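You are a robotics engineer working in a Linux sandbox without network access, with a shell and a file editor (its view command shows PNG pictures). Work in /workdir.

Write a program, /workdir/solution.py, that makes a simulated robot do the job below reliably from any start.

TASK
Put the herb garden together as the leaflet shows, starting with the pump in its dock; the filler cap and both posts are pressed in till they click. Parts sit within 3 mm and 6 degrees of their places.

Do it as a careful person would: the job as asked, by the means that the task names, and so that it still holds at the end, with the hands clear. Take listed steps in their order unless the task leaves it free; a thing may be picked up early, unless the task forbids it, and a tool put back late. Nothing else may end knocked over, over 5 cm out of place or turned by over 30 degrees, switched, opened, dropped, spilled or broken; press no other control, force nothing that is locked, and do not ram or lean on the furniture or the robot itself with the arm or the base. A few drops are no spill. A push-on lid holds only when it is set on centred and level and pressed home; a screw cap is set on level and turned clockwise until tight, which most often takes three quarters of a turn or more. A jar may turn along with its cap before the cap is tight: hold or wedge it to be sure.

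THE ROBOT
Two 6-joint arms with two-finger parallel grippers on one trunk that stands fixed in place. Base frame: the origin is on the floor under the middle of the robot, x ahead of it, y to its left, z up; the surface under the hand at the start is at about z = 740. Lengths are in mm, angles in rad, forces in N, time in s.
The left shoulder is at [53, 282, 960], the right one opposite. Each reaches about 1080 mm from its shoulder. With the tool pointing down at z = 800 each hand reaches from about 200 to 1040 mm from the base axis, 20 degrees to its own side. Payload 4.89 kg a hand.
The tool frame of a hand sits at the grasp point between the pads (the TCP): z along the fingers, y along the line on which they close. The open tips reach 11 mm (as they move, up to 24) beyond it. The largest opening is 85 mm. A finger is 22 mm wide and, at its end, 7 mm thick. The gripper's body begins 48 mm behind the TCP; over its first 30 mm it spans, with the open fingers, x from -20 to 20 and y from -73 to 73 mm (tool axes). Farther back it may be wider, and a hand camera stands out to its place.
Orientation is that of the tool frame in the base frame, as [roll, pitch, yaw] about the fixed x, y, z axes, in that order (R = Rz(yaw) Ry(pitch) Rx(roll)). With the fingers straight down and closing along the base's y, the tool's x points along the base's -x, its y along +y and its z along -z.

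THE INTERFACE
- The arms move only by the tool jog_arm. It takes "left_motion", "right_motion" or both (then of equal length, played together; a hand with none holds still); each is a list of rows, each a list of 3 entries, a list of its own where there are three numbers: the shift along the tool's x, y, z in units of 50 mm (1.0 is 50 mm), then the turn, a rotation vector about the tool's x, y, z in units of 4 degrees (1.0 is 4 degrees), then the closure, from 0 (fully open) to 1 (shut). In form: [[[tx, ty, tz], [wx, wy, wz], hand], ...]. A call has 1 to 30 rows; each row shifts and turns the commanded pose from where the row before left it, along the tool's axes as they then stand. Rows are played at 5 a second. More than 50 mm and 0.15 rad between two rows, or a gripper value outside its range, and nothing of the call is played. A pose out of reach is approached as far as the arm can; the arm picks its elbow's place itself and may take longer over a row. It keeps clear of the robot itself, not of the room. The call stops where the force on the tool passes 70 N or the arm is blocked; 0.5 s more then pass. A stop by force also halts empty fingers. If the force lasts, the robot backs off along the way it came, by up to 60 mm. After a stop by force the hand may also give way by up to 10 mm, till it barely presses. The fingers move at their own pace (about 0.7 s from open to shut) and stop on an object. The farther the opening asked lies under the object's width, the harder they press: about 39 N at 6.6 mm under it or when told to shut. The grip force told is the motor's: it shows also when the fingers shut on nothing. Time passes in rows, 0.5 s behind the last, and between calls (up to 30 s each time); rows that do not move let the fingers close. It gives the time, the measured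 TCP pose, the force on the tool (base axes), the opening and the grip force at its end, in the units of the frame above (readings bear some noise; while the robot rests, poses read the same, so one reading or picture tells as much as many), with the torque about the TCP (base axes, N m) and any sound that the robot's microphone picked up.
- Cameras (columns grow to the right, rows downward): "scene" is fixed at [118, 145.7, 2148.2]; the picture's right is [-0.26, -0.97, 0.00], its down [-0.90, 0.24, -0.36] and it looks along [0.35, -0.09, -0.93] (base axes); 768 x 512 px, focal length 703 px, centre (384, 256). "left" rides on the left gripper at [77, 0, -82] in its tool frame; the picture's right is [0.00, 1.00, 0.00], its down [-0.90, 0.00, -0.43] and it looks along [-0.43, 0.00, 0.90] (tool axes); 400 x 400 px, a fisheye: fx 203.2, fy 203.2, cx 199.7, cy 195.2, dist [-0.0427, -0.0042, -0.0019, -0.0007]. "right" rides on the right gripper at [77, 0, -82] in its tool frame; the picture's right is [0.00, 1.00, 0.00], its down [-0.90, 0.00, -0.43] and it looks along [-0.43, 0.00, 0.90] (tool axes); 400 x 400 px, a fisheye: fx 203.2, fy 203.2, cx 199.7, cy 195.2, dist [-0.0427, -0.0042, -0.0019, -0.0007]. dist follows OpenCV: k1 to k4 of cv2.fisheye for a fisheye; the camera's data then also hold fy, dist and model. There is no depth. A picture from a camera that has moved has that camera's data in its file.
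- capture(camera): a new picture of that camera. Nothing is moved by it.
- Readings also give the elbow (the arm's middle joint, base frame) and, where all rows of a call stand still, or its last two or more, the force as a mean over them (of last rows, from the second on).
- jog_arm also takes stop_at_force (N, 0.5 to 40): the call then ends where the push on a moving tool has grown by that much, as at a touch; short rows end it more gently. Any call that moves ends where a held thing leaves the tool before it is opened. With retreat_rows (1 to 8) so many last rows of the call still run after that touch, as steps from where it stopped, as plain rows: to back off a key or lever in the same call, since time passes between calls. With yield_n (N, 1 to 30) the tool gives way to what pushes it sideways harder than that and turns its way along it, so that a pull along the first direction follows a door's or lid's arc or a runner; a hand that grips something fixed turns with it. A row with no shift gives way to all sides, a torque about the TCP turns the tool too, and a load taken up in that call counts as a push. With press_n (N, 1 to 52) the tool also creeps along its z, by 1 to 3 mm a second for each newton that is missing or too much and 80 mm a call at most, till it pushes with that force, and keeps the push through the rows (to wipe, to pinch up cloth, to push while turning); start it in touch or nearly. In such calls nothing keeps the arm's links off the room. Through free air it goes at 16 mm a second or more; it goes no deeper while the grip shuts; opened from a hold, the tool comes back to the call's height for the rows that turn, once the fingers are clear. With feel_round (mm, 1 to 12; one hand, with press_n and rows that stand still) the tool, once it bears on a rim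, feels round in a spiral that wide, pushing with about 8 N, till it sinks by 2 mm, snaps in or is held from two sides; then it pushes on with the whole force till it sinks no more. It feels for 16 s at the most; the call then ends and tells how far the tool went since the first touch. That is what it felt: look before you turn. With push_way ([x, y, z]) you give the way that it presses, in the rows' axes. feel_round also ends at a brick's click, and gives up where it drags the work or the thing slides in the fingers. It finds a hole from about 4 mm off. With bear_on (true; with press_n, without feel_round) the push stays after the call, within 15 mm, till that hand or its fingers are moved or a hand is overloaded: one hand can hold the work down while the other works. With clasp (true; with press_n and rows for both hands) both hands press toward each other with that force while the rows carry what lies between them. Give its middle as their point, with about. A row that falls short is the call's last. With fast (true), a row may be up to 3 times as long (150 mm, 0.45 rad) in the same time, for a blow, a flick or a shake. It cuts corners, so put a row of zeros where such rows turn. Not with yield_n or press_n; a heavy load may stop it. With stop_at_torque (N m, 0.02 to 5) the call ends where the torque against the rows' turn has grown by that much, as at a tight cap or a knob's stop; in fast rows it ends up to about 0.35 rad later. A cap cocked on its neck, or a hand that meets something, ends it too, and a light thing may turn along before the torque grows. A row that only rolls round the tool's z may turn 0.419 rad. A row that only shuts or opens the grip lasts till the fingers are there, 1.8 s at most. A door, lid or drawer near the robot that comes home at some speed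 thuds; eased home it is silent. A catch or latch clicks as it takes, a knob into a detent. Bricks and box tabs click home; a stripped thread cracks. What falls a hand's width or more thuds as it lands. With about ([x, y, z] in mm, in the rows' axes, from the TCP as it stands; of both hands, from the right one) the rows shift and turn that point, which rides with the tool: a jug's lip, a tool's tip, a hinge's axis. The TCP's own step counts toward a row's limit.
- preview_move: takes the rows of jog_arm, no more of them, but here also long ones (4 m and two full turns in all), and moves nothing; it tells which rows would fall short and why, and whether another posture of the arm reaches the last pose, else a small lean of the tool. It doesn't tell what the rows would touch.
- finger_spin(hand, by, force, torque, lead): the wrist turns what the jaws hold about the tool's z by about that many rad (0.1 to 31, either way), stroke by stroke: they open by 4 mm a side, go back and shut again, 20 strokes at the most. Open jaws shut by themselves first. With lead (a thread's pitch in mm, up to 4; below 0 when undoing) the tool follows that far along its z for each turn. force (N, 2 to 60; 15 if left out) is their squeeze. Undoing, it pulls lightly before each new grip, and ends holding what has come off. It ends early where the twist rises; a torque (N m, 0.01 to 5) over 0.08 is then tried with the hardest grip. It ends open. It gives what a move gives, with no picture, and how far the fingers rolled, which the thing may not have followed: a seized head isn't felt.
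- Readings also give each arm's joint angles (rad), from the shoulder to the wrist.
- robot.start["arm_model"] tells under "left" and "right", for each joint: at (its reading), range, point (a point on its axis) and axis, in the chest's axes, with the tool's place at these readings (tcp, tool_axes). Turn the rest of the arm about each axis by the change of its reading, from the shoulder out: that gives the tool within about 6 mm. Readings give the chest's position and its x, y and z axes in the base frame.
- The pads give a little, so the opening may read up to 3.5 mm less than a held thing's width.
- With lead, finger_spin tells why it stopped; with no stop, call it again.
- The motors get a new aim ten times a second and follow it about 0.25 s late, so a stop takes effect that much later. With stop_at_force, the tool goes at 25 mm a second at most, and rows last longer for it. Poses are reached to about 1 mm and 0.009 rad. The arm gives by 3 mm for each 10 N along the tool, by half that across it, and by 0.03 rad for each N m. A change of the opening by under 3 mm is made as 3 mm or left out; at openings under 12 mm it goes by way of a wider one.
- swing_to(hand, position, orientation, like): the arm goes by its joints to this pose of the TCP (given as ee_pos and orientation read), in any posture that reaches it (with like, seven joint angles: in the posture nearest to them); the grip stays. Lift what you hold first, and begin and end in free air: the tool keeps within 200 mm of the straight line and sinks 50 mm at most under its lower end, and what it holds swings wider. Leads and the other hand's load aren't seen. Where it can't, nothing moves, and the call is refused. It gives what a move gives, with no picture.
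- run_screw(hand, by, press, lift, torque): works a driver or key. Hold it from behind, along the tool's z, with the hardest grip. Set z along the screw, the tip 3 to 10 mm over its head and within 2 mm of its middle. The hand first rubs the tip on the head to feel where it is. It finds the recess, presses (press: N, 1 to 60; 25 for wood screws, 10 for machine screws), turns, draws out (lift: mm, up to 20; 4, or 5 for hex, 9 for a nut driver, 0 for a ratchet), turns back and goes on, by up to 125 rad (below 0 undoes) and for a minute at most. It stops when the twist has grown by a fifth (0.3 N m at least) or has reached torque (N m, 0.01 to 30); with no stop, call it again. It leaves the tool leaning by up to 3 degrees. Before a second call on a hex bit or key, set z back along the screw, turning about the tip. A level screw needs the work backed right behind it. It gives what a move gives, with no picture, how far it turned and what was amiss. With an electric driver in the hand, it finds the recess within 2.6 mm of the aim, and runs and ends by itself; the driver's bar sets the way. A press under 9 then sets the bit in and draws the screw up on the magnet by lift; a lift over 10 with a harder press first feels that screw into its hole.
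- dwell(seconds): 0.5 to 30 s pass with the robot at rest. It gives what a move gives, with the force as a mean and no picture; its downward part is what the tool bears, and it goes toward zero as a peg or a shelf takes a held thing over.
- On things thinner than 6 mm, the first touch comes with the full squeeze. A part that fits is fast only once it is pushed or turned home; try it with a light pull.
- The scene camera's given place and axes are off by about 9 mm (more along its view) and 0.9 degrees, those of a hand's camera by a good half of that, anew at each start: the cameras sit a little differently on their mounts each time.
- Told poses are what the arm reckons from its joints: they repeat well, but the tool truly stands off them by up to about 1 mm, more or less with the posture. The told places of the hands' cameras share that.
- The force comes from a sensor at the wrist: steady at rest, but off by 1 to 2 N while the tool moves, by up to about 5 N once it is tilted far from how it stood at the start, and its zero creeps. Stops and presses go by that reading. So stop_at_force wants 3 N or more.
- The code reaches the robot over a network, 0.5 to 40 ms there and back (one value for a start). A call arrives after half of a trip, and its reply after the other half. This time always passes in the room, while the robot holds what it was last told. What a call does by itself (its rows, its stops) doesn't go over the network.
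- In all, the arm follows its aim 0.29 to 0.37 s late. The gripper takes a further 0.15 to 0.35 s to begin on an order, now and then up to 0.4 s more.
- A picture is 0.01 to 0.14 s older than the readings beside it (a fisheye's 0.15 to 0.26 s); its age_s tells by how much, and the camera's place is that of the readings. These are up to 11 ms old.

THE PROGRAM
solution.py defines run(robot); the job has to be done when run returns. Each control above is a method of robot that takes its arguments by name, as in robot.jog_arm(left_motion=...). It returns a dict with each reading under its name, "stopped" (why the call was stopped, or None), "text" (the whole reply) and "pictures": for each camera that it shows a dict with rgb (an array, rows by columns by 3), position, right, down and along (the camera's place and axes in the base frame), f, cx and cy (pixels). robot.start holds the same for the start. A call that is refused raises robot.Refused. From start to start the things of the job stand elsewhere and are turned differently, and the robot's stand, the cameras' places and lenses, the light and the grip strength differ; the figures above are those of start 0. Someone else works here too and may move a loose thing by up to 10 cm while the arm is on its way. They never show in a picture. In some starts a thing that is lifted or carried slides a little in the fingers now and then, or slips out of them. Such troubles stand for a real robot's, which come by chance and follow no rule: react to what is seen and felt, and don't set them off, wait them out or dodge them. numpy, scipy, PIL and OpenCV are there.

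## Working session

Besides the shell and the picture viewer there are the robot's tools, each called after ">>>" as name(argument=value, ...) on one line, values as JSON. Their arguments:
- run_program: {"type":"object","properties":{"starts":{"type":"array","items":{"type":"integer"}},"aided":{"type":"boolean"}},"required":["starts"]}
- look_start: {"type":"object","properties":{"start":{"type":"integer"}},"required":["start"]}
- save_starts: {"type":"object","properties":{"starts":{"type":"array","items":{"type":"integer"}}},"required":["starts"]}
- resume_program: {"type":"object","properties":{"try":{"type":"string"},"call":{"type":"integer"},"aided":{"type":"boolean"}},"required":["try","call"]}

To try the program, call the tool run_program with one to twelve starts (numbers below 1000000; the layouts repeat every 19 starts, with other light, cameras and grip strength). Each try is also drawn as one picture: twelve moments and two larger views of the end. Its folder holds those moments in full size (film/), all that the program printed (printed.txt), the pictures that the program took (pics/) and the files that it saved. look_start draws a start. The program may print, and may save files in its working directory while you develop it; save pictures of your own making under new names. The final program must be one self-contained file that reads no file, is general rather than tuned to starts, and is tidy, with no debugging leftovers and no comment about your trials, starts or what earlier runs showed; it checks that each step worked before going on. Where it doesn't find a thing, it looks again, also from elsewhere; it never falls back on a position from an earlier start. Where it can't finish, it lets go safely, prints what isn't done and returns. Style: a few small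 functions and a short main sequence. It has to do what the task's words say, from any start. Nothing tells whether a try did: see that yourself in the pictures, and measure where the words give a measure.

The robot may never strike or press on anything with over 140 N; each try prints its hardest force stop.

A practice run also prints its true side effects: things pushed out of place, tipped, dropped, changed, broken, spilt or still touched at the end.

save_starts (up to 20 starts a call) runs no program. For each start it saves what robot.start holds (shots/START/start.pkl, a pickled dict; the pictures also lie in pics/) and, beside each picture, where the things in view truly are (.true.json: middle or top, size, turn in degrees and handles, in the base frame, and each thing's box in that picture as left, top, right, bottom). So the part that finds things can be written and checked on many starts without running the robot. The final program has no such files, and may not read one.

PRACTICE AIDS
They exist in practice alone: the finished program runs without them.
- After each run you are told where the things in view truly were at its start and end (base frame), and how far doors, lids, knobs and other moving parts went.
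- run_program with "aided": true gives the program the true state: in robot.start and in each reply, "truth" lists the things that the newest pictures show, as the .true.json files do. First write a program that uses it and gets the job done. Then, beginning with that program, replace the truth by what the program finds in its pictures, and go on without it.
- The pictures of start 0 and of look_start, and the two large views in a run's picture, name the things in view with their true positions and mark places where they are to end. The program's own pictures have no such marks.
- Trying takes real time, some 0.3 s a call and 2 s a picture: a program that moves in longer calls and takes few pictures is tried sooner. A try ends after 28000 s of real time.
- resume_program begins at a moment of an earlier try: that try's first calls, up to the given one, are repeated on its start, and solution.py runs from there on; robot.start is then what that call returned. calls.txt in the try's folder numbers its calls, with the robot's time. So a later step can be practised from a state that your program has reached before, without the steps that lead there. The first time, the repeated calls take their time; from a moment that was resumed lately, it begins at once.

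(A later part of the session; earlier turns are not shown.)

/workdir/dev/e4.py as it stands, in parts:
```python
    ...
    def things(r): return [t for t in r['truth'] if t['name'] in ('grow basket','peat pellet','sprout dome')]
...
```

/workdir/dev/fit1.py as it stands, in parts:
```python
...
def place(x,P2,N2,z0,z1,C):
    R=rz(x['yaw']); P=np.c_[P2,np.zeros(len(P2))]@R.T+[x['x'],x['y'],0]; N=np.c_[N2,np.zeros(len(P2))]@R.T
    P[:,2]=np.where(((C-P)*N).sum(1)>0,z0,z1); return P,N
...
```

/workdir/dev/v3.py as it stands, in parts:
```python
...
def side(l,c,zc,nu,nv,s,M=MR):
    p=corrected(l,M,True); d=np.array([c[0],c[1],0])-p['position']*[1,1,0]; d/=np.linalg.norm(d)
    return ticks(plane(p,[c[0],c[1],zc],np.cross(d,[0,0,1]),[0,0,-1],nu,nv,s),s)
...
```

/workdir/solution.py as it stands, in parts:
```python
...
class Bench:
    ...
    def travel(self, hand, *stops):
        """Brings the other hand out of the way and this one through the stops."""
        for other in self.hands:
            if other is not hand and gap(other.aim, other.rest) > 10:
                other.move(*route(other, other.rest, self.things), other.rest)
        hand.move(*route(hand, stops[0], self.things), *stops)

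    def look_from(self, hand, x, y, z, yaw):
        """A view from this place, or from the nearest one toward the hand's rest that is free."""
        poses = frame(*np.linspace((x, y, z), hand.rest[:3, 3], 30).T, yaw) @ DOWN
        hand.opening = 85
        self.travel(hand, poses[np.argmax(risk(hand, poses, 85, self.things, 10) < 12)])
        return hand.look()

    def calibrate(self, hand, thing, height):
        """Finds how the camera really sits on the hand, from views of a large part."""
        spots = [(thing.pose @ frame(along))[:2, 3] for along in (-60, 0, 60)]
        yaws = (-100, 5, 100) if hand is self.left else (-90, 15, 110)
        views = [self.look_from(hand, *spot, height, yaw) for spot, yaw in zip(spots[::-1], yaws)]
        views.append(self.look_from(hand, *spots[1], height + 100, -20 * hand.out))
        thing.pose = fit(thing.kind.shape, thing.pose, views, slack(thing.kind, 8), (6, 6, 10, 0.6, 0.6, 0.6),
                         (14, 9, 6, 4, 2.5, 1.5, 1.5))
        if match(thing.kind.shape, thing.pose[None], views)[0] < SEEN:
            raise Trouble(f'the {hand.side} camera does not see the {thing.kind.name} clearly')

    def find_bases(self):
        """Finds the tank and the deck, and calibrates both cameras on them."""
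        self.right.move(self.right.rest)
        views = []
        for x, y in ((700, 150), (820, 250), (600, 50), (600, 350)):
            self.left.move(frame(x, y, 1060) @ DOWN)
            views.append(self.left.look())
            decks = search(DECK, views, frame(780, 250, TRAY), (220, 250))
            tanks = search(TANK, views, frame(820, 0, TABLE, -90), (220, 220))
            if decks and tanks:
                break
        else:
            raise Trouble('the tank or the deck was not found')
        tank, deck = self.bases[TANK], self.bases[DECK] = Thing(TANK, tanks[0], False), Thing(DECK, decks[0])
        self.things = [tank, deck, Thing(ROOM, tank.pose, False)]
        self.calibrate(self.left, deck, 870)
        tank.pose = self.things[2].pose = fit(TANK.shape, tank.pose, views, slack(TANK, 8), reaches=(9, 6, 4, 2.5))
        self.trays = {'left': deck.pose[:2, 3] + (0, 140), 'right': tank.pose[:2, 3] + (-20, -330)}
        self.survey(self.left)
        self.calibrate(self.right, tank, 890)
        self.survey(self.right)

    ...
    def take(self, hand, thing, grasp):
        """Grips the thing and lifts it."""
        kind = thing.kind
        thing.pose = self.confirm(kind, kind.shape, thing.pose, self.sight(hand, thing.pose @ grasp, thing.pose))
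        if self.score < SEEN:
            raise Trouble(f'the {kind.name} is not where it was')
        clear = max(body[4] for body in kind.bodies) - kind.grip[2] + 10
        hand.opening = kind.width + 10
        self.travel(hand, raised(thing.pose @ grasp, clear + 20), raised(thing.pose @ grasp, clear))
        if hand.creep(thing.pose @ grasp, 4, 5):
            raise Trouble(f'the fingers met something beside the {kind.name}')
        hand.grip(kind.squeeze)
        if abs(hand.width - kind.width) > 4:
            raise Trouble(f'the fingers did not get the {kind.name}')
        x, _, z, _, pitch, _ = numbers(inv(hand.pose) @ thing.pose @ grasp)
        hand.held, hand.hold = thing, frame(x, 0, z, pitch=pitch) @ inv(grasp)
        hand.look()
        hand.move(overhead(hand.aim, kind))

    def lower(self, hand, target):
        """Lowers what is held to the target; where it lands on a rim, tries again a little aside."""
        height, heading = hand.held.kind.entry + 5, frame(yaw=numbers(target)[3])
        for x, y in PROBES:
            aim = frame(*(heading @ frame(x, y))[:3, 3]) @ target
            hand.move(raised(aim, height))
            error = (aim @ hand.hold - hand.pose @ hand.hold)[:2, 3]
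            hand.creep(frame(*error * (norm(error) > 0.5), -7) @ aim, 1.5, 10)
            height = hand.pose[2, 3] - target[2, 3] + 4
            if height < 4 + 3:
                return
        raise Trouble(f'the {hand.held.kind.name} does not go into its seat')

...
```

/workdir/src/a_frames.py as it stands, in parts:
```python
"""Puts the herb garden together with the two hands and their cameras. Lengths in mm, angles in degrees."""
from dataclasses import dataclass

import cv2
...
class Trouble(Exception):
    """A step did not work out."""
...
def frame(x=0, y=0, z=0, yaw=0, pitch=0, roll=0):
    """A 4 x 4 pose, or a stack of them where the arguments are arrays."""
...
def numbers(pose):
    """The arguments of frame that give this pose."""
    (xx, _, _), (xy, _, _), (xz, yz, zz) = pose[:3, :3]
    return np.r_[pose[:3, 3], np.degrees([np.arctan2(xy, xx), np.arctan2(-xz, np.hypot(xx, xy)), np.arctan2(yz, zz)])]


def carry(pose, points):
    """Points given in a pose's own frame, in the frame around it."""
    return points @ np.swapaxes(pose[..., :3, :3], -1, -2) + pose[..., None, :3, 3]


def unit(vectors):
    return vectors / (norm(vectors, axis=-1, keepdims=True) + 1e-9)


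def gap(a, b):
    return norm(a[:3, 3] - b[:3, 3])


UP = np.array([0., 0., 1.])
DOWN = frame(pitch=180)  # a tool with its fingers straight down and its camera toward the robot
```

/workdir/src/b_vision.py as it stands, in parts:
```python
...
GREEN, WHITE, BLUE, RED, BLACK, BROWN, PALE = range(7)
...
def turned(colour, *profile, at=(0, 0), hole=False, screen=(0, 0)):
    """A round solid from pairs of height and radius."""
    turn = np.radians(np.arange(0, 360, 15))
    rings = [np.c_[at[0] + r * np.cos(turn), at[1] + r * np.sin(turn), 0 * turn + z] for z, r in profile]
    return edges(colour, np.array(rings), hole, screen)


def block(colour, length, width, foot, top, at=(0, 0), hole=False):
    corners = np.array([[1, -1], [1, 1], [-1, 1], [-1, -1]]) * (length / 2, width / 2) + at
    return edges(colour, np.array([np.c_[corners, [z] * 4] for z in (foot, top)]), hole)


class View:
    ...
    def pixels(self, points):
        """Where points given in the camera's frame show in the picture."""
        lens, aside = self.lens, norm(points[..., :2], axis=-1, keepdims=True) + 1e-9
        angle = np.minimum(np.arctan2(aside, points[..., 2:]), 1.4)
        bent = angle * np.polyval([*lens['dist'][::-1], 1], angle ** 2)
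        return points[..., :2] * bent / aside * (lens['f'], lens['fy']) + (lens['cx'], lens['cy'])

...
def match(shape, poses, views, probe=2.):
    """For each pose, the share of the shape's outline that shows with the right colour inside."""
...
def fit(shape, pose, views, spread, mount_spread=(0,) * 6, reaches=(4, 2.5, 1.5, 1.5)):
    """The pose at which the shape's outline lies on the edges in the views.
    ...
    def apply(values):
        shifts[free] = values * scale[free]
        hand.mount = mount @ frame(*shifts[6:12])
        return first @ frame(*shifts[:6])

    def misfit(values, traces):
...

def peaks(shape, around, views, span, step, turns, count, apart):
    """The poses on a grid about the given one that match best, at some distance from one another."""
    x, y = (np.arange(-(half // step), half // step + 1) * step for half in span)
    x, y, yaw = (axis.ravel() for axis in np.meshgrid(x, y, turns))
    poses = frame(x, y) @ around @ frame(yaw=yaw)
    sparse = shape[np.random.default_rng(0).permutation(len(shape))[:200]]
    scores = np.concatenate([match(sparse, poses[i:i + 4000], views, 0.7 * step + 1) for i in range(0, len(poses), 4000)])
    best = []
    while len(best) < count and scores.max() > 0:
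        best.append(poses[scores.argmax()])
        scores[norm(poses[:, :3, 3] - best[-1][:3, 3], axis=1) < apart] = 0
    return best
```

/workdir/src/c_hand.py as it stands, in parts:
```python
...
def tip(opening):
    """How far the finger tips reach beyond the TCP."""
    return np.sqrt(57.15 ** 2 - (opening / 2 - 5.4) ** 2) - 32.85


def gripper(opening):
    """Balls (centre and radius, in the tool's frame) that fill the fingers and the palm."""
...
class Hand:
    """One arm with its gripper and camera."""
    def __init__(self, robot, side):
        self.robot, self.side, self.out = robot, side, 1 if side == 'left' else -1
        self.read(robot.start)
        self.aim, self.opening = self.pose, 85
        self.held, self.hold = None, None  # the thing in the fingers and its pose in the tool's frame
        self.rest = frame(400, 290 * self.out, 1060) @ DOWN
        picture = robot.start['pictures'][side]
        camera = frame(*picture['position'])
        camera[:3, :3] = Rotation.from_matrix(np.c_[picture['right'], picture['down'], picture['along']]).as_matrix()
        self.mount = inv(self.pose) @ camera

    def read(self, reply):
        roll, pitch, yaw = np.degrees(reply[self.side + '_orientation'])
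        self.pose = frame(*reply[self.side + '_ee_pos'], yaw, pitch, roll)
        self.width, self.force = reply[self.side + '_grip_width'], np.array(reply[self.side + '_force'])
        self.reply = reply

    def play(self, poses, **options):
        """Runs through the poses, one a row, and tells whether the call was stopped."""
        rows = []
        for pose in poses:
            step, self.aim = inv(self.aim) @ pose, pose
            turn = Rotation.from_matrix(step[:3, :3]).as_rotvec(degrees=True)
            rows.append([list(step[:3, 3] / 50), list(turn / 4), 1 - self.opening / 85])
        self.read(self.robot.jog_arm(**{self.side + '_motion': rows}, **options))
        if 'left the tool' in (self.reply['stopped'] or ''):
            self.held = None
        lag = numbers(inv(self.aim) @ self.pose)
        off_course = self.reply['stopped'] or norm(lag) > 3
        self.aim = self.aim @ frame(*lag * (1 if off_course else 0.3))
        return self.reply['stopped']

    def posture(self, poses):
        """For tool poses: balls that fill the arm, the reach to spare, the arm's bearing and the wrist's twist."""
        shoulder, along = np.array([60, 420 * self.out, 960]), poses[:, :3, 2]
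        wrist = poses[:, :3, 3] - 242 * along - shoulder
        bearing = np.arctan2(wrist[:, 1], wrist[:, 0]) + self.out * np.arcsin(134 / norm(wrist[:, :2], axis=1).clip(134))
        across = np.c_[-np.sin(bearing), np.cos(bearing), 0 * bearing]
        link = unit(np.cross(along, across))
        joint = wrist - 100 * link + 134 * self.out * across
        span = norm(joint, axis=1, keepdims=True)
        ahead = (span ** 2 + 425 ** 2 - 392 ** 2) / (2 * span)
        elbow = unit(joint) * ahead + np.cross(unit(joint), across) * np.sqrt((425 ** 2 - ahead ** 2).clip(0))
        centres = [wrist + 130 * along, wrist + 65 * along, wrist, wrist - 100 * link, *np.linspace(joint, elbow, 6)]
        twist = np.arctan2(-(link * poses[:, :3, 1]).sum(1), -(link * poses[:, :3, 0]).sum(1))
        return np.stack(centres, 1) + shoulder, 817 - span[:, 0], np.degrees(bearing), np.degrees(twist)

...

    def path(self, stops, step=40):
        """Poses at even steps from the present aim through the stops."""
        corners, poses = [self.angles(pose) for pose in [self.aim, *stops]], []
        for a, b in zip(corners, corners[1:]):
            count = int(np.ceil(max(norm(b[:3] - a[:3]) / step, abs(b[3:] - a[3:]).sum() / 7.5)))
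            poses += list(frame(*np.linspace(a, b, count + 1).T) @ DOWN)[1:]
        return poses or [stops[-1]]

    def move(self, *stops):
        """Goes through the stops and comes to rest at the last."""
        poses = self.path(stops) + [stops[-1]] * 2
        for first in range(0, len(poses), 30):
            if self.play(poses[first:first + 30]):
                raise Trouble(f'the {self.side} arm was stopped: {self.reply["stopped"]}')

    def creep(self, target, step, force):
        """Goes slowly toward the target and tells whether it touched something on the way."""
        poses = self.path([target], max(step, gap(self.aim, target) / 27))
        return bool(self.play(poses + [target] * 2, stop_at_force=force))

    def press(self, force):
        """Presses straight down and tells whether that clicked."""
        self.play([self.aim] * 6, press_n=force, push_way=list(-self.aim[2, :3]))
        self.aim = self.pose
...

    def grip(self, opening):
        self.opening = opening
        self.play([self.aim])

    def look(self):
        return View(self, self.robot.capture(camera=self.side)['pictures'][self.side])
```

View /tmp/a.png

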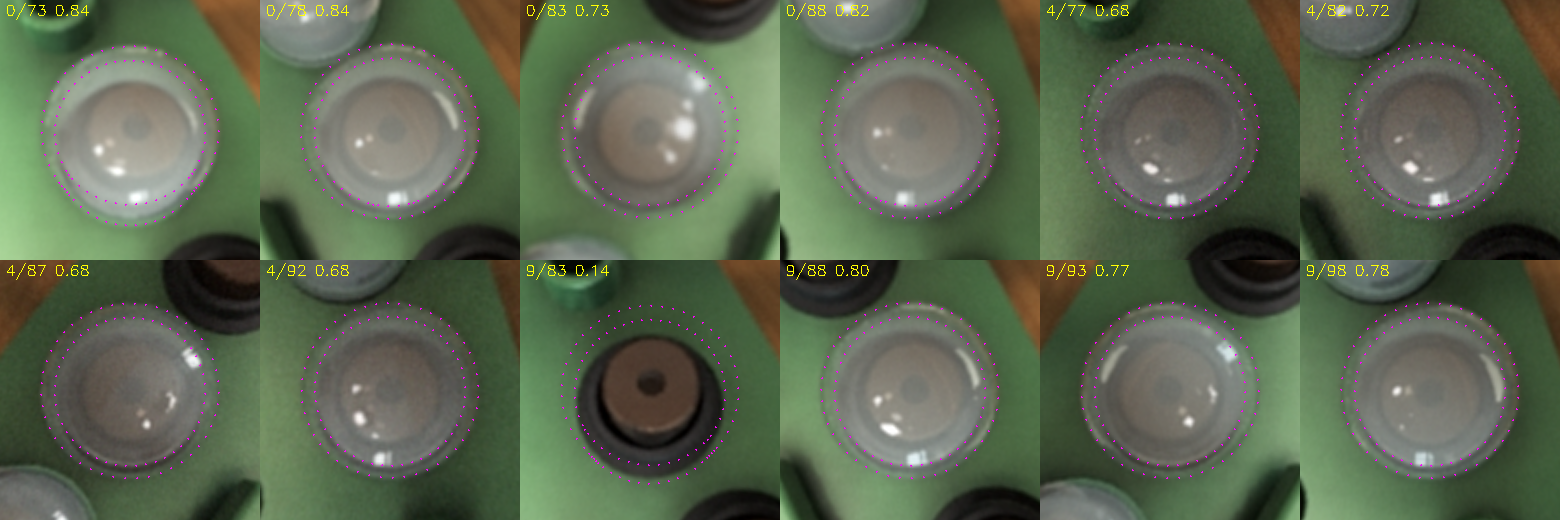

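```bash
cd /workdir && cp -r src tmp/src_012 && python - <<'P'
import re
# ---- a_frames
s=open('src/a_frames.py').read()
s=s.replace("from dataclasses import dataclass\n","from contextlib import suppress\nfrom dataclasses import dataclass, field\n")
s=s.replace('''def gap(a, b):
    return norm(a[:3, 3] - b[:3, 3])

''','''def gap(a, b):
    return norm(a[:3, 3] - b[:3, 3])


def angle(a, b):
    """The angle between unit vectors."""
    return np.degrees(np.arccos((a * b).sum(-1).clip(-1, 1)))


def raised(poses, by):
    return frame(z=by) @ poses


def combinations(*axes):
    return [axis.ravel() for axis in np.meshgrid(*axes)]

''')
s+="RANDOM = np.random.default_rng(0)\n"
open('src/a_frames.py','w').write(s)
# ---- b_vision
s=open('src/b_vision.py').read()
s=s.replace("        return first @ frame(*shifts[:6])\n","        return frame(*shifts[:3]) @ first @ frame(0, 0, 0, *shifts[3:6])\n")
s=s.replace('''        angle = np.minimum(np.arctan2(aside, points[..., 2:]), 1.4)
        bent = angle * np.polyval([*lens['dist'][::-1], 1], angle ** 2)''','''        off_axis = np.minimum(np.arctan2(aside, points[..., 2:]), 1.4)
        bent = off_axis * np.polyval([*lens['dist'][::-1], 1], off_axis ** 2)''')
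s=s[:s.index('def peaks')]+'''def thinned(shape, count):
    return shape[RANDOM.permutation(len(shape))[:count]]


def peaks(shape, poses, views, probe, count, apart):
    """Those of the poses that match best, at some distance from one another."""
    shape, best = thinned(shape, 250), []
    scores = np.concatenate([match(shape, poses[i:i + 3000], views, probe) for i in range(0, len(poses), 3000)])
    while len(best) < count and scores.max() > 0:
        best.append(poses[scores.argmax()])
        scores[norm(poses[:, :3, 3] - best[-1][:3, 3], axis=1) < apart] = 0
    return best


def climb(shape, pose, views, spread):
    """A pose near the given one that matches better, found by ever finer random trials."""
    shape, middle = thinned(shape, 500), shape[:, :3].mean(0)
    for share in np.geomspace(1, 0.2, 8):
        shifts = np.vstack([np.zeros(6), RANDOM.normal(size=(120, 6)) * spread * share]).T
        trials = frame(*shifts[:3]) @ pose @ frame(*middle, *shifts[3:]) @ frame(*-middle)
        pose = trials[match(shape, trials, views, 1.5 + 0.7 * share * spread[0]).argmax()]
    return pose
'''
open('src/b_vision.py','w').write(s)
# ---- c_hand
s=open('src/c_hand.py').read()
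s=s.replace('''        self.held, self.hold = None, None  # the thing in the fingers and its pose in the tool's frame
''','''        self.held, self.hold = None, None  # the thing in the fingers and its pose in the tool's frame
        self.clicked = False
''')
a=s.index("    def play("); b=s.index("    def posture(")
s=s[:a]+'''    def play(self, poses, **options):
        """Runs through the poses, one a row, and tells whether the call was stopped."""
        rows = []
        for last, pose in zip([self.aim, *poses], poses):
            step = inv(last) @ pose
            turn = Rotation.from_matrix(step[:3, :3]).as_rotvec(degrees=True)
            rows.append([list(step[:3, 3] / 50), list(turn / 4), 1 - self.opening / 85])
        try:
            self.read(self.robot.jog_arm(**{self.side + '_motion': rows}, **options))
        except self.robot.Refused as refusal:
            raise Trouble(f'the {self.side} arm refused to move: {refusal}') from refusal
        stopped, lag = self.reply['stopped'], numbers(inv(poses[-1]) @ self.pose)
        self.aim = poses[-1] @ frame(*lag * (1 if stopped or norm(lag) > 3 else 0.3))
        self.clicked |= 'snap' in str(self.reply.get('heard'))
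        if self.held and ('left the tool' in str(stopped) or self.width < self.held.kind.width - 8):
            thing, self.held = self.held, None
            thing.lost = self.pose @ self.hold
            raise Trouble(f'the {thing.kind.name} slipped out of the fingers')
        return stopped

'''+s[b:]
a=s.index("    def move("); b=s.index("    def grip(")
s=s[:a]+'''    def move(self, *stops):
        """Goes through the stops and comes to rest at the last."""
        poses = self.path(stops, 25 if self.held else 40) + [stops[-1]] * 2
        for first in range(0, len(poses), 30):
            if self.play(poses[first:first + 30]):
                raise Trouble(f'the {self.side} arm was stopped: {self.reply["stopped"]}')
        if gap(self.pose, stops[-1]) > 8:
            raise Trouble(f'the {self.side} arm fell short')

    def creep(self, target, step, force):
        """Goes slowly toward the target and tells whether it touched something on the way."""
        poses = self.path([target], max(step, gap(self.aim, target) / 27))
        return bool(self.play(poses + [target] * 2, stop_at_force=force))

'''+s[b:]
s=s.replace("        self.opening = opening\n","        self.opening = min(opening, 85)\n")
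s=s.replace("    def path(self, stops, step=40):","    def path(self, stops, step):")
open('src/c_hand.py','w').write(s)
P
cat > src/d_kit.py <<'P'
# ---------------------------------------------------------------- the kit

TABLE, TRAY = 740, 744
ANY_TURN, HALF_TURN = np.arange(0, 360, 10), np.array([0, 180])


@dataclass(eq=False)
class Kind:
    """A kind of part, described in a frame at the middle of its foot."""
    name: str
    shape: np.ndarray           # what the cameras look for
    bodies: list                # what the hands keep clear of: x, y, half length, half width, height, corner radius
    width: float = 0            # between the fingers
    grip: tuple = (0, 0, 0, 0)  # x, y, height of the finger tips and yaw of the grip
    turns: np.ndarray = None    # the turns that leave the part as it was
    entry: float = 0            # how deep it goes into its seat
    play: float = 0             # a touch up to this far above the seat means that it went in
    clicks: bool = False
    righting: tuple = ()        # other heights of the finger tips, for when it has fallen over
    rest: float = 0             # the pitch at which it rests safely on the table

    @property
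    def round(self):
        return self.turns is ANY_TURN

    @property
    def height(self):
        return max(body[4] for body in self.bodies)

    @property
    def size(self):
        return abs(self.shape[:, :2]).max()


@dataclass(eq=False)
class Step:
    """A step of the leaflet: a part goes into its seat on the base."""
    kind: Kind
    base: Kind
    place: np.ndarray   # of the mate, in the base's frame
    mate: np.ndarray    # the shape that takes the part
    height: float       # of the seated part's foot in the mate's frame


@dataclass(eq=False)
class Thing:
    kind: Kind
    pose: np.ndarray
    step: Step = None           # the step that it has done
    lost: np.ndarray = None     # while its pose is not known: where to look for it
    tried: list = field(default_factory=list)  # the tool poses in which it was to be taken


def round_body(radius, height, x=0, y=0):
    return x, y, radius, radius, height, radius


def walls(length, width, height):
    x, y = length / 2, width / 2
    return [body for side in (-1, 1) for body in ((0, side * (y - 1.5), x, 1.5, height, 0), (side * (x - 1.5), 0, 1.5, y, height, 0))]


def tray(holders):
    return Kind('tray', block(BLUE, 340, 280, 0, 11), [(0, 0, 170, 140, 4, 0), *walls(340, 280, 11), *holders])


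def bore(radius, top):
    return turned(GREEN, (top - 2.5, radius), (top, radius), hole=True)


CELLS = [(x, 22) for x in (-84, -28, 28, 84)]
SOCKETS = [(-134, 22), (134, 22)]
FLOAT_HOLE, FILLER_HOLE, DOCK = (-100, -36), (100, -36), (127, 13)
HOLES = [(cell, 19.3) for cell in CELLS] + [(FLOAT_HOLE, 7.1), (FILLER_HOLE, 12.8)]
PLATE = block(GREEN, 309.6, 132, 9.5, 12)
DOCK_RIM = np.vstack([block(BLUE, 47, 36.3, 7, 16), block(BLUE, 42.5, 32, 7, 16, hole=True)])
PINS = np.vstack([turned(BLACK, (164, 4), (178, 4), at=(x, 0)) for x, _ in SOCKETS])

ROOM = Kind('table, leaflet and freezer', None,
            [(0, 0, 600, 600, TABLE, 0), (0, 260, 215, 100, 1060, 0), (855, 190, 300, 410, 1640, 0)])
TRAYS = {'left': tray([round_body(12, 32, x, 107) for x in (10, 75, 135)]),
         'right': tray([round_body(15, 12, x, 0) for x in (-120, -40, 40, 120)])}
TANK = Kind('tank', np.vstack([block(WHITE, 310, 131.4, 0, 67), block(BLACK, 36, 47, 7, 16, at=DOCK)]),
            [(0, 0, 155, 66, 7, 0), (*DOCK, 18, 23.5, 16, 0), *walls(310, 132, 67)])
PUMP = Kind('pump', np.vstack([block(BLACK, 40, 30, 0, 38)] + 3 * [turned(BLUE, (38, 5), (50, 5))]),
            [(0, 0, 20, 15, 38, 0), round_body(5, 50)], 40, (0, 0, 26, 90), HALF_TURN, entry=10, play=5.5)
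DECK = Kind('deck', np.vstack([PLATE] + [turned(GREEN, (9.5, r), (12, r), at=at, hole=True) for at, r in HOLES]),
            [(0, 0, 155, 66, 12, 0), (0, -26, 30, 6, 32, 0)] + [round_body(12.5, 30, *at) for at in SOCKETS],
            12, (0, -26, 16, 0), np.array([0]), entry=9, play=3.5)
BASKET = Kind('basket', np.vstack([turned(BLACK, (47.3, 15.5), (47.4, 15.5)),
                                   turned(BLACK, (36.5, 22.7), (37.5, 22.7), (45.2, 18.5)),
                                   turned(BLACK, (0, 13), (33, 17.5), screen=(37, 22.7))]),
              [round_body(21, 37), round_body(19, 47.5)], 38, (0, 0, 39, 0), ANY_TURN, entry=35, play=15)
PELLET = Kind('pellet', turned(BROWN, (0, 9.3), (51, 13.8)), [round_body(13.5, 54)],
              27, (0, 0, 44, 0), ANY_TURN, entry=45, play=20, righting=(24,))
DOME = Kind('dome', np.vstack([turned(PALE, (0, 22.7), (25.6, 22.7), (30.2, 19.3), (35, 9)),
                               turned(PALE, (23, 19.7), (23.1, 19.7))]),
            [round_body(23, 35)], 45, (0, 0, 10, 0), ANY_TURN, entry=20, play=5)
CAP = Kind('filler cap', np.vstack([turned(BLUE, (7, 17), (9.5, 17), screen=(25, 9)), turned(BLUE, (9.5, 9), (25, 9))]),
           [round_body(17, 9.5), round_body(9, 25)], 18, (0, 0, 13, 0), ANY_TURN, entry=7, play=5, clicks=True, righting=(11,))
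FLOAT = Kind('float stick', np.vstack([turned(WHITE, (0, 6.5), (44, 6.5), screen=(48, 11.5)),
                                       turned(WHITE, (46, 11), (50, 11), screen=(75, 8)),
                                       turned(RED, (50, 7), (81, 7), screen=(48, 11))]),
             [round_body(11, 50), round_body(7, 81)], 14, (0, 0, 60, 0), ANY_TURN, entry=46, play=20, righting=(55,), rest=90)
POST = Kind('post', np.vstack([turned(WHITE, (0, 8), (152, 8), screen=(162, 5)),
                               turned(BLACK, (152, 4.5), (166, 4.5), screen=(150, 8))]),
            [round_body(8, 166)], 16, (0, 0, 125, 0), ANY_TURN, entry=18, play=12, clicks=True, righting=(60, 90, 120), rest=90)
BAR = Kind('light bar', np.vstack([block(WHITE, 304, 40, 0, 16), block(GREEN, 200, 14, 15.9, 16)]
                                  + [turned(WHITE, (15, 5.4), (16, 5.4), at=(x, 0), hole=True) for x, _ in SOCKETS]),
           [(0, 0, 152, 20, 16, 0)], 40, (0, 0, 4, 0), HALF_TURN, entry=14, play=4.5)

LOOSE_PARTS = {'left': {PUMP: 1, CAP: 1, FLOAT: 1, POST: 2, BAR: 1}, 'right': {BASKET: 4, PELLET: 4, DOME: 4}}

STEPS = [Step(PUMP, TANK, frame(*DOCK, 0, 90), DOCK_RIM, 7), Step(DECK, TANK, frame(), TANK.shape, 60)]
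STEPS += [Step(BASKET, DECK, frame(*cell), bore(19.3, 12), -23) for cell in CELLS]
STEPS += [Step(PELLET, DECK, frame(*cell, -23), bore(22.7, 37.5), 3) for cell in CELLS]
STEPS += [Step(DOME, DECK, frame(*cell, -23), bore(22.7, 37.5), 38.3) for cell in CELLS]
STEPS += [Step(CAP, DECK, frame(*FILLER_HOLE), bore(12.8, 12), 5), Step(FLOAT, DECK, frame(*FLOAT_HOLE), bore(7.1, 12), -33.5)]
STEPS += [Step(POST, DECK, frame(*socket), bore(8.35, 29.4), 12) for socket in SOCKETS[::-1]]
STEPS += [Step(BAR, DECK, frame(0, 22), PINS, 164)]
P
cat > src/e_plan.py <<'P'
# ---------------------------------------------------------------- planning

BLOCKED = 1000  # the cost from which a pose can't be taken


def beside(points, body):
    """How far the points, seen from above, lie outside the body."""
    x, y, length, width, _, corner = body
    beyond = abs(points[..., :2] - (x, y)) - (length - corner, width - corner)
    return norm(beyond.clip(0), axis=-1) + beyond.max(-1).clip(None, 0) - corner


def clearances(things, centres, radii=0):
    """For each set of balls, the least distance to each of the things."""
    result = []
    for thing in things:
        local, least = carry(inv(thing.pose), centres), np.inf
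        for body in thing.kind.bodies:
            aside, above = beside(local, body), np.maximum(local[..., 2] - body[4], -local[..., 2])
            distance = np.where((aside > 0) & (above > 0), np.hypot(aside, above), np.maximum(aside, above))
            least = np.minimum(least, (distance - radii).min(-1))
        result.append(least)
    return np.stack(result, -1)


def risk(hand, poses, opening, things, comfort=4, load=np.zeros((0, 3))):
    """How tight these tool poses are, in reach and in room."""
    arm, spare, _, twist = hand.posture(poses)
    balls = np.vstack([gripper(opening), (83, 0, -95, 30), np.c_[load, np.zeros(len(load))]])
    centres = np.concatenate([carry(poses, balls[:, :3]), arm], 1)
    room = clearances(things, centres, np.r_[balls[:, 3], 45, 45, [58] * 8])
    cost = 20 * np.exp(-room.clip(0) / comfort).sum(1) + 20 * np.exp(-spare.clip(0) / 20) + (twist / 110) ** 2
    excess = np.max([1 - room.min(1), 4 - spare, abs(twist) - 165], 0)
    return cost + (excess > 0) * BLOCKED * (1 + excess / 10)


def overhead(poses, kind):
    """The poses straight above these from which a hand travels with such a part."""
    return raised(poses, np.maximum(kind.entry + 30, 930 - poses[..., 2, 3]))


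def work_risk(hand, poses, thing, things):
    """The risk of gripping or releasing the thing at these tool poses and of rising from there."""
    opening = thing.kind.width + 10
    return (risk(hand, poses, opening, things + [thing]) + risk(hand, overhead(poses, thing.kind), opening, things)
            + angle(poses[:, :3, 2], -UP) / 5)


def grasps(thing, pitch):
    """Tool poses, in the thing's frame, that grip it with the fingers leaning by the pitch."""
    kind, (x, y, tips, yaw) = thing.kind, thing.kind.grip
    corner, outward = 11 * (np.cos(np.radians(pitch)) + np.sin(np.radians(abs(pitch)))), 0
    if angle(thing.pose[:3, 2], UP) > 45:
        tips, outward = kind.righting or tips, np.sign(pitch) * max(corner + 2 - kind.width / 2, 0)
    tips, turns = combinations(tips, kind.turns if kind.round else HALF_TURN)
    options = frame(x, y, tips + corner, yaw + turns) @ frame(outward, pitch=pitch) @ DOWN @ frame(z=11 - tip(kind.width))
    return options[angle((thing.pose @ options)[:, :3, 2], -UP) < 65]


def plan(hands, thing, goal, others):
    """The cost, hand and grasp (in the thing's frame) of the best way to bring the thing to the goal."""
    best = (BLOCKED, None, None)
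    for pitch in sorted(range(-70, 71, 10), key=abs):
        options = grasps(thing, pitch)
        for hand in hands:
            cost = 12 * (hand.out * thing.pose[1, 3] < hand.out * goal[1, 3] - 50)
            if not len(options) or cost + abs(pitch) / 5 > best[0]:
                continue
            tools = thing.pose @ options
            costs = cost + work_risk(hand, tools, thing, others)
            costs += sum(10 * np.exp(-norm(tools[:, :3, :3] - tool[:3, :3], axis=(1, 2)) * 2) for tool in thing.tried)
            if costs.min() < best[0]:
                grasp = options[costs.argmin()]
                cost = costs.min() + release(hand, thing.kind, inv(grasp), goal, others)[0] if thing.kind.round else None
                if cost is None:
                    costs += [release(hand, thing.kind, inv(option), goal, others)[0] for option in options]
                    cost, grasp = costs.min(), options[costs.argmin()]
                if cost < best[0]:
                    best = cost, hand, grasp
    return best


def release(hand, kind, hold, goal, others):
    """The cost and the best tool pose in which a part, held like this, is at the goal."""
    turned_goals = goal @ frame(yaw=kind.turns)
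    costs = work_risk(hand, turned_goals @ inv(hold), Thing(kind, goal), others)
    return costs.min(), turned_goals[costs.argmin()] @ inv(hold)


def viewpoint(hand, spot, distance, side, like, things):
    """A tool pose, turned much like the given one, whose camera sees the spot from about that far and from that side."""
    heading, lean = numbers(like @ DOWN)[3:5]
    yaw, pitch, aside, farther = combinations(range(-180, 180, 30), range(-40, 21, 10), (5, 15, 25, 35), (0, 20, 45, 80, 130))
    poses = frame(yaw=heading + yaw, pitch=pitch) @ DOWN
    cameras = poses @ hand.mount @ frame(roll=aside)
    poses[:, :3, 3] = spot - cameras[:, :3, 2] * (distance + farther[:, None]) - cameras[:, :3, 3]
    costs = 0.5 * angle(cameras[:, :3, 2], -side) + 0.1 * farther + 0.04 * abs(yaw) + 0.1 * abs(pitch - lean)
    for count in (150, len(poses)):
        best = np.argsort(costs)[:count]
        totals = costs[best] + risk(hand, poses[best], 85, things, 10)
        if totals.min() < costs[best].max():
            break
    if totals.min() >= BLOCKED:
        raise Trouble(f'the {hand.side} camera has no free view')
    return poses[best[totals.argmin()]]


def route(hand, target, things):
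    """Two poses through which the hand and its load get to the target over whatever is in the way."""
    load = np.zeros((0, 3))
    if hand.held:
        points = hand.held.kind.shape[::8, :3]
        load = carry(hand.hold, np.vstack([points, points * (1, 1, 0)]))
    level, best = max(hand.aim[2, 3], target[2, 3]), (np.inf, None)
    for inward in (0, 60, 150):
        for extra in (0, 25, 50, 90, 130, 180):
            if 0.03 * (inward + extra) > best[0]:
                break
            stops = [frame(*inward * unit(hand.rest[:2, 3] - end[:2, 3]), level + extra - end[2, 3]) @ end
                     for end in (hand.aim, target)]
            path = np.array([hand.aim] + hand.path(stops + [target], 15))
            risks = risk(hand, path, max(hand.width, hand.opening), things, 10, load)
            cost = risks.mean() + 0.03 * (inward + extra)
            if cost < best[0] and risks.max() < max(BLOCKED, risks[0] + 50):
                best = cost, stops
    if best[1] is None:
        raise Trouble(f'the {hand.side} hand has no free way')
    return best[1]
P
cat > src/e_search.py <<'P'
# ---------------------------------------------------------------- searching

SEEN = 0.42  # the match from which a part counts as seen


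def slack(kind, shift, height=0, tilt=0):
    """How far each of a pose's numbers may be off for such a part."""
    yaw = 0 if kind.round else max(shift / 2, tilt)
    return np.array([shift, shift, height, yaw, tilt, tilt])


def score(shape, pose, views):
    return match(shape, pose[None], views)[0]


def middle(kind, pose):
    return carry(pose, kind.shape[:, :3]).mean(0)


def offset(kind, pose, goal):
    """How far the part is from the goal, at its farthest point."""
    points = kind.shape[:, :3] * ((0, 0, 1) if kind.round else 1)
    return norm(carry(goal @ frame(yaw=kind.turns), points) - carry(pose, points), axis=-1).max(-1).min()


def search(kind, views, around, span, count=1):
    """Up to count poses near the given one, within the span (x, y), at which such a part stands level."""
    step = 12 if kind.size > 100 else 5
    turn = np.degrees(step / kind.size)
    turns = [0] if kind.round else np.arange(-(30 // turn), 30 // turn + 1) * turn
    x, y, yaw = combinations(*(np.arange(-half, half + 1, step) for half in span), turns)
    found = []
    for pose in peaks(kind.shape, frame(x, y) @ around @ frame(yaw=yaw), views, 0.7 * step + 1, count + 2, kind.size + 10):
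        pose = climb(kind.shape, pose, views, slack(kind, step / 2))
        pose = fit(kind.shape, pose, views, slack(kind, 3, 0 if kind.size > 100 else 3))
        found.append((score(kind.shape, pose, views), pose))
    return [pose for value, pose in sorted(found, key=lambda entry: -entry[0]) if value > SEEN][:count]


def resting(kind, poses, things):
    """The poses, raised or lowered till the part just touches what stands under it."""
    points = carry(poses, thinned(kind.shape, 60)[:, :3])
    points = np.concatenate([points, poses[:, None, :3, 3]], 1)
    corner = points.min((0, 1))
    cells = ((points - corner) / 3).round().astype(int)
    grid = corner + 3 * np.stack(np.indices((*cells.max((0, 1))[:2] + 1, 1)), -1)[:, :, 0]
    heights = np.full(grid.shape[:2], float(TABLE))
    for thing in things:
        for body in thing.kind.bodies if thing.pose[2, 2] > 0.98 else []:
            under = beside(carry(inv(thing.pose), grid), body) < 0
            heights[under] = heights[under].clip(thing.pose[2, 3] + body[4])
    return raised(poses, (heights[cells[..., 0], cells[..., 1]] - points[..., 2]).max(1))


def scatter(kind, around, span, things, count=40000):
    """Random poses in which a part that fell near the given one may have come to rest: standing, lying or leaning."""
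    x, y, yaw = RANDOM.normal(size=(3, count)) * np.array([[span], [span], [15]])
    tilt = np.choose(RANDOM.integers(4, size=count), [0, 90, 90 * RANDOM.random(count), 180 * RANDOM.random(count) ** 2])
    toward = RANDOM.choice(kind.turns if kind.round else [0, 90, 180, 270], count)
    poses = frame(around[0, 3] + x, around[1, 3] + y, TABLE, numbers(around)[3] + yaw + toward, tilt) @ frame(yaw=-toward)
    return resting(kind, poses, things)


def refine(kind, pose, views):
    """The match and pose of a part that is roughly at the pose and may be tilted; it is taken as level if that fits as well."""
    pose = climb(kind.shape, pose, views, slack(kind, 5, 5, 500 / max(kind.size, kind.height / 2, 40)))
    pose = fit(kind.shape, pose, views, slack(kind, 3, 3, 4))
    found = [(score(kind.shape, pose, views), pose)]
    if angle(pose[:3, 2], UP) < 20:
        level = frame(*middle(kind, pose), numbers(pose)[3]) @ frame(*-middle(kind, frame()))
        level = fit(kind.shape, level, views, slack(kind, 3, 3))
        found.append((score(kind.shape, level, views) + 0.06, level))
    return max(found, key=lambda entry: entry[0])


def hunt(kind, seeds, seats, views, things):
    """Likely poses of a part, the likeliest first, from rough seeds and from seats that it may have fallen into."""
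    found = [refine(kind, pose, views) for pose in peaks(kind.shape, seeds, views, 5, 20, 12)]
    found = [entry for entry in found if clearances(things, middle(kind, entry[1])[None]).min() > 3]
    found += [entry for seat in seats for entry in [refine(kind, seat, views)] if gap(entry[1], seat) < 15]
    return [pose for value, pose in sorted(found, key=lambda entry: -entry[0]) if value > 0.8 * SEEN]
P
cat > src/f_bench.py <<'P'
# ---------------------------------------------------------------- the work

PROBES = sorted(zip(*combinations(1.2 * np.arange(-3, 4), 1.2 * np.arange(-2, 3))), key=lambda p: np.hypot(0.8 * p[0], p[1]))[:17]


class Bench:
    """The hands and what they have seen of the work place."""

    def __init__(self, robot):
        self.left, self.right = self.hands = Hand(robot, 'left'), Hand(robot, 'right')
        self.things, self.bases, self.explored = [], {}, False

    def obstacles(self, *left_out):
        return [thing for thing in self.things if thing.lost is None and thing not in left_out]

    def open_steps(self):
        return [step for step in STEPS if not any(thing.step is step for thing in self.things)]

    def mate(self, step):
        return self.bases[step.base].pose @ step.place

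    def seat(self, step):
        return raised(self.mate(step), step.height)

    def travel(self, hand, *stops):
        """Brings the other hand out of the way and this one through the stops."""
        for other in self.hands:
            if other is not hand and gap(other.aim, other.rest) > 10:
                other.move(*route(other, other.rest, self.obstacles(other.held)), other.rest)
        hand.move(*route(hand, stops[0], self.obstacles(hand.held)), *stops)

    def look_from(self, hand, x, y, z, yaw):
        """A view from this place, or from the nearest one toward the hand's rest that is free."""
        poses = frame(*np.linspace((x, y, z), hand.rest[:3, 3], 30).T, yaw) @ DOWN
        hand.opening = 85
        self.travel(hand, poses[np.argmin(risk(hand, poses, 85, self.obstacles(), 10).clip(12))])
        return hand.look()

    def look_at(self, hand, spot, distance, side=UP, like=DOWN):
        hand.opening = 85
        self.travel(hand, viewpoint(hand, spot, distance, side, like, self.obstacles()))
        return hand.look()

    def look_around(self, spot, distance):
        """Views of the spot from three sides, by the nearer hand."""
        hand = self.left if spot[1] > self.bases[ROOM].pose[1, 3] else self.right
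        sides = frame(yaw=RANDOM.uniform(-30, 30) + np.array([60, 180, 300]), pitch=25)[:, :3, 2]
        return [self.look_at(hand, spot, distance, side) for side in sides]

    def locate(self, hand, kind, shape, pose, tool):
        """The pose of a shape that is expected at the given one, from a close view; None where it is not there."""
        size, points = abs(shape[:, :2]).max(), carry(pose, shape[:, :3])
        view = self.look_at(hand, np.r_[points.mean(0)[:2], points[:, 2].max()], max(125, 1.3 * size), like=tool)
        long_part = shape is kind.shape and size > 100
        found = fit(shape, pose, [view], slack(kind, 2, 2 * long_part, 1 * long_part))
        return found if score(shape, found, [view]) > SEEN else None

    # ------------------------------------------------------------ taking stock

    def calibrate(self, hand, thing, height):
        """Finds how the camera really sits on the hand, from views of a large part."""
        spots = [(thing.pose @ frame(along))[:2, 3] for along in (60, 0, -60)]
        yaws, mount = (-100, 5, 100) if hand is self.left else (-90, 15, 110), hand.mount
        views = [self.look_from(hand, *spot, height, yaw) for spot, yaw in zip(spots, yaws)]
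        views.append(self.look_from(hand, *spots[1], height + 100, -20 * hand.out))
        pose = fit(thing.kind.shape, thing.pose, views, slack(thing.kind, 8), (6, 6, 10, 0.6, 0.6, 0.6), (14, 9, 6, 4, 2.5, 1.5, 1.5))
        if score(thing.kind.shape, pose, views) < SEEN:
            hand.mount = mount
            raise Trouble(f'the {hand.side} camera does not see the {thing.kind.name} clearly')
        thing.pose = pose

    def survey(self, hand, x, y):
        """Finds the tray near this place and the parts on and about it."""
        height, wanted, views = 1010 if hand is self.left else 950, LOOSE_PARTS[hand.side], []
        for spots in ([(-110, -30, 0), (0, -10, 60), (90, -30, -25)], [(110, 20, 20), (-20, 50, -60), (-170, 30, 30)]):
            views += [self.look_from(hand, x + dx, y + hand.out * dy, height, hand.out * yaw) for dx, dy, yaw in spots]
            trays = search(TRAYS[hand.side], views, frame(x, y, TABLE), (120, 120))
            found = [Thing(kind, pose) for kind, count in wanted.items()
                     for pose in search(kind, views, frame(x, y, TRAY), (260, 210), count)]
            if trays and len(found) == sum(wanted.values()):
                break
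        for thing in found:
            on_tray = all(beside(carry(inv(pose), thing.pose[None, :3, 3]), TRAYS[hand.side].bodies[0]) < 0 for pose in trays)
            thing.pose[2, 3] = TRAY if on_tray else TABLE
            thing.pose = fit(thing.kind.shape, thing.pose, views, slack(thing.kind, 3))
        for kind, count in wanted.items():
            missing = count - sum(thing.kind is kind for thing in found)
            found += [Thing(kind, frame(x, y, TRAY), lost=frame(x, y, TRAY)) for _ in range(missing)]
        self.things += found + [Thing(TRAYS[hand.side], pose) for pose in trays]

    def explore(self):
        """Finds the tank and the deck, calibrates both cameras on them and surveys the trays."""
        self.right.move(self.right.rest)
        views = []
        for x, y in ((700, 150), (820, 250), (600, 50), (600, 350)):
            self.left.move(frame(x, y, 1060) @ DOWN)
            views.append(self.left.look())
            decks = search(DECK, views, frame(780, 250, TRAY), (220, 250))
            tanks = search(TANK, views, frame(820, 0, TABLE, -90), (220, 220))
            if decks and tanks:
                break
        else:
            raise Trouble('the tank or the deck was not found')
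        tank, deck, room = self.things = [Thing(TANK, tanks[0]), Thing(DECK, decks[0]), Thing(ROOM, raised(tanks[0], -TABLE))]
        self.bases = {thing.kind: thing for thing in self.things}
        self.calibrate(self.left, deck, 870)
        tank.pose = fit(TANK.shape, tank.pose, views, slack(TANK, 8), reaches=(9, 6, 4, 2.5))
        room.pose = raised(tank.pose, -TABLE)
        self.survey(self.left, *deck.pose[:2, 3] + (0, 140))
        self.calibrate(self.right, tank, 890)
        self.survey(self.right, *tank.pose[:2, 3] + (-20, -330))
        self.explored = True

    def inspect(self):
        """Finds the garden anew and checks that the parts on top are still in their seats."""
        seated = [thing for thing in self.things if thing.step]
        base = self.bases[DECK if self.bases[DECK].step else TANK]
        outline = Kind(base.kind.name, PLATE if base.step else TANK.shape, [])
        views = self.look_around(base.pose[:3, 3], 280)
        poses = search(outline, views, base.pose, (120, 120))
        if not poses:
            raise Trouble(f'the {base.kind.name} was not found')
        shift = poses[0] @ inv(base.pose)
        for thing in [self.bases[TANK], *seated]:
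            thing.pose = shift @ thing.pose
        for thing in seated:
            kind, later = thing.kind, STEPS[STEPS.index(thing.step) + 1:]
            covered = any(other.step in later and norm((other.pose - thing.pose)[:2, 3]) < 10 for other in seated)
            if kind.clicks or covered or kind is DECK or thing.step.base is not base.kind:
                continue
            pose = fit(kind.shape, thing.pose, views, slack(kind, 2))
            if gap(pose, thing.pose) > 4 or max(score(kind.shape, pose, [view]) for view in views) < SEEN:
                thing.step, thing.lost = None, thing.pose

    def find(self, thing):
        """Looks for a lost thing, first near where it was lost and then all about."""
        kind, near, views = thing.kind, thing.lost, []
        seats = [thing.pose] + [self.seat(step) for step in self.open_steps() if step.kind is kind]
        for span, distance in ((60, 260), (150, 400)):
            views += self.look_around(np.r_[near[:2, 3], TRAY + 30], distance)
            for pose in hunt(kind, scatter(kind, near, span, self.obstacles()), seats, views, self.obstacles())[:1]:
                self.things.append(Thing(kind, pose))
                try:
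                    value, pose = refine(kind, pose, self.look_around(middle(kind, pose), max(150, 1.4 * kind.size)))
                finally:
                    self.things.pop()
                if value > SEEN:
                    thing.pose, thing.lost = pose, None
                    return
        raise Trouble(f'the {kind.name} was not found')

    def take_stock(self):
        if self.explored:
            self.inspect()
        else:
            self.explore()
        for thing in [thing for thing in self.things if thing.lost is not None]:
            self.find(thing)

    # ------------------------------------------------------------ handling

    def take(self, hand, thing, grasp):
        """Grips the thing and lifts it."""
        kind = thing.kind
        pose = self.locate(hand, kind, kind.shape, thing.pose, thing.pose @ grasp)
        if pose is None or gap(pose, thing.pose) > 6:
            thing.lost = thing.pose
            raise Trouble(f'the {kind.name} is not where it was')
        thing.pose, tool = pose, pose @ grasp
        thing.tried.append(tool)
        above = frame(*unit(UP - tool[2, 1] * tool[:3, 1]) * headroom(thing, tool)) @ tool
        hand.opening = kind.width + 10
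        self.travel(hand, raised(above, 20), above)
        thing.lost = pose
        if hand.creep(tool, 4, 5):
            raise Trouble(f'the fingers met something beside the {kind.name}')
        hand.grip(0)
        if abs(hand.width - kind.width) > 5:
            raise Trouble(f'the fingers did not get the {kind.name}')
        x, _, z, _, pitch, _ = numbers(inv(hand.pose) @ tool)
        thing.lost, hand.held, hand.hold = None, thing, frame(x, 0, z, pitch=pitch) @ inv(grasp)
        hand.move(overhead(hand.aim, kind))

    def lower(self, hand, target):
        """Lowers what is held to the target; where it lands on a rim, tries again a little aside."""
        kind, heading = hand.held.kind, frame(yaw=numbers(target)[3])
        height = kind.entry + 8
        for x, y in PROBES:
            aim = frame(*(heading @ frame(x, y))[:3, 3]) @ target
            hand.move(raised(hand.aim, target[2, 3] + height - hand.aim[2, 3]), raised(aim, height))
            error = (aim @ hand.hold - hand.pose @ hand.hold)[:2, 3]
            hand.creep(frame(*error * (norm(error) > 0.5), -7) @ aim, 1.5, 9)
            height = hand.pose[2, 3] - target[2, 3]
            if height < kind.play:
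                return
            height += min(kind.entry, 14) + 2
        raise Trouble(f'the {kind.name} does not go into its seat')

    def put(self, hand, goal, press=False):
        """Sets the held thing down at the goal and lets go; gives the tool's pose there."""
        thing, kind = hand.held, hand.held.kind
        _, target = release(hand, kind, hand.hold, goal, self.obstacles(thing))
        self.travel(hand, overhead(target, kind), raised(target, kind.entry + 15))
        hand.clicked = False
        self.lower(hand, target)
        if press and not hand.clicked:
            hand.creep(raised(hand.aim, -12), 1.5, 30)
        thing.pose, thing.tried, hand.held = target @ hand.hold, [], None
        hand.grip(kind.width + 10)
        hand.move(raised(hand.aim, headroom(thing, hand.aim) + 15))
        return target

    def push_home(self, hand, thing, tool):
        """Presses on the thing's top with the shut finger tips, and tells whether it is home."""
        edge = frame(-11 * np.clip(10 * tool[2, 0], -1, 1), 0, tip(0))
        target = frame(*(raised(thing.pose, thing.kind.height) - tool @ edge)[:3, 3]) @ tool
        hand.opening, hand.clicked = 0, False
        self.travel(hand, raised(target, 50), raised(target, 20))
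        hand.creep(raised(target, -15), 1.5, 35)
        home = hand.clicked or abs(hand.pose[2, 3] - target[2, 3]) < 1.5
        hand.move(raised(target, 50))
        return home

    def relay(self, thing, goal):
        """Moves the thing to a free spot before the tank where that makes the way to the goal easier."""
        kind, others = thing.kind, self.obstacles(thing)
        best = plan(self.hands, thing, goal, others)[0] - 10, None
        if best[0] < 40:
            return
        x, yaw = combinations((0, -70, 70), (0, 90, 180, 270) if kind.rest else (0,) if kind.round else (0, 90))
        centred = frame(*-middle(kind, frame())[:2], -kind.height / 2)
        for spot in resting(kind, self.bases[ROOM].pose @ frame(x, -150, TABLE, yaw, kind.rest) @ centred, []):
            if clearances(others, carry(raised(spot, 3), kind.shape[:, :3])).min() < 2 or offset(kind, thing.pose, spot) < 10:
                continue
            onward = plan(self.hands, Thing(kind, spot), goal, others)[0]
            if onward < best[0]:
                cost, hand, grasp = plan(self.hands, thing, spot, others)
                if np.hypot(cost, onward) < best[0] and hand:
                    best = np.hypot(cost, onward), (hand, grasp, spot)
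        if best[1]:
            hand, grasp, spot = best[1]
            self.take(hand, thing, grasp)
            self.put(hand, spot)
            if kind.rest:
                thing.lost = thing.pose
                self.find(thing)

    def install(self, step):
        """Brings a loose part into the step's seat and checks that it sits there."""
        kind, goal = step.kind, self.seat(step)
        loose = [thing for thing in self.things if thing.kind is kind and not thing.step]
        thing = min(loose, key=lambda thing: (gap(thing.pose, goal) > 20, thing.pose[2, 2] > 0.99, thing.pose[0, 3]))
        if kind.clicks or offset(kind, thing.pose, goal) > 4:
            self.relay(thing, goal)
            _, hand, grasp = plan(self.hands, thing, goal, self.obstacles(thing))
            if not hand:
                thing.lost = thing.pose
                raise Trouble(f'no hand can bring the {kind.name} to its seat')
            _, tool = release(hand, kind, inv(grasp), goal, self.obstacles(thing))
            mate = self.locate(hand, kind, step.mate, self.mate(step), tool)
            if mate is None:
                raise Trouble(f'the seat of the {kind.name} does not show')
            goal = raised(mate, step.height)
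            self.take(hand, thing, grasp)
            tool = self.put(hand, goal, kind.clicks)
            if kind.clicks:
                pose = thing.pose if hand.clicked or self.push_home(hand, thing, tool) else None
            else:
                pose = self.locate(hand, kind, kind.shape, thing.pose, tool)
            if pose is None or offset(kind, pose, goal) > 4:
                thing.lost = thing.pose
                raise Trouble(f'the {kind.name} does not sit right')
            thing.pose = pose
        thing.step = step
        if kind is DECK:
            thing.pose = frame(*numbers(thing.pose)[:2], goal[2, 3], numbers(thing.pose)[3])
            self.calibrate(self.right, thing, 900)

    def let_go(self, hand):
        """Puts what the hand holds back where it came from, and gets the hand clear."""
        thing = hand.held
        if thing:
            with suppress(Trouble):
                hand.move(overhead(hand.aim, thing.kind))
                self.travel(hand, overhead(thing.tried[-1], thing.kind), raised(thing.tried[-1], thing.kind.entry + 15))
            with suppress(Trouble):
                hand.creep(raised(hand.aim, TABLE - hand.aim[2, 3]), 3, 8)
            thing.lost, hand.held = hand.pose @ hand.hold, None
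        if gap(hand.aim, hand.rest) > 10:
            with suppress(Trouble):
                hand.grip(max(hand.opening, hand.width + 10))
                hand.move(raised(hand.aim, max(60, 900 - hand.aim[2, 3])))


def headroom(thing, tool):
    """How far the tool has to rise for the finger tips to be clear above the thing."""
    top = carry(thing.pose, thing.kind.shape[:, :3] * (1, 1, thing.kind.height / thing.kind.shape[:, 2].max()))[:, 2].max()
    balls = gripper(thing.kind.width + 10)
    return top + 12 - (carry(tool, balls[:, :3])[:, 2] - balls[:, 3]).min()


def run(robot):
    bench = Bench(robot)
    for _ in range(15):
        try:
            bench.take_stock()
            for step in bench.open_steps():
                bench.install(step)
            break
        except Trouble as trouble:
            print(f'Looking again, as {trouble}.')
            for hand in bench.hands:
                bench.let_go(hand)
    for hand in bench.hands:
        with suppress(Trouble):
            bench.travel(hand, hand.rest)
    for step in bench.open_steps():
        print(f'Not done: the {step.kind.name} is not in its place.')
P
```

```text
(no output)
```

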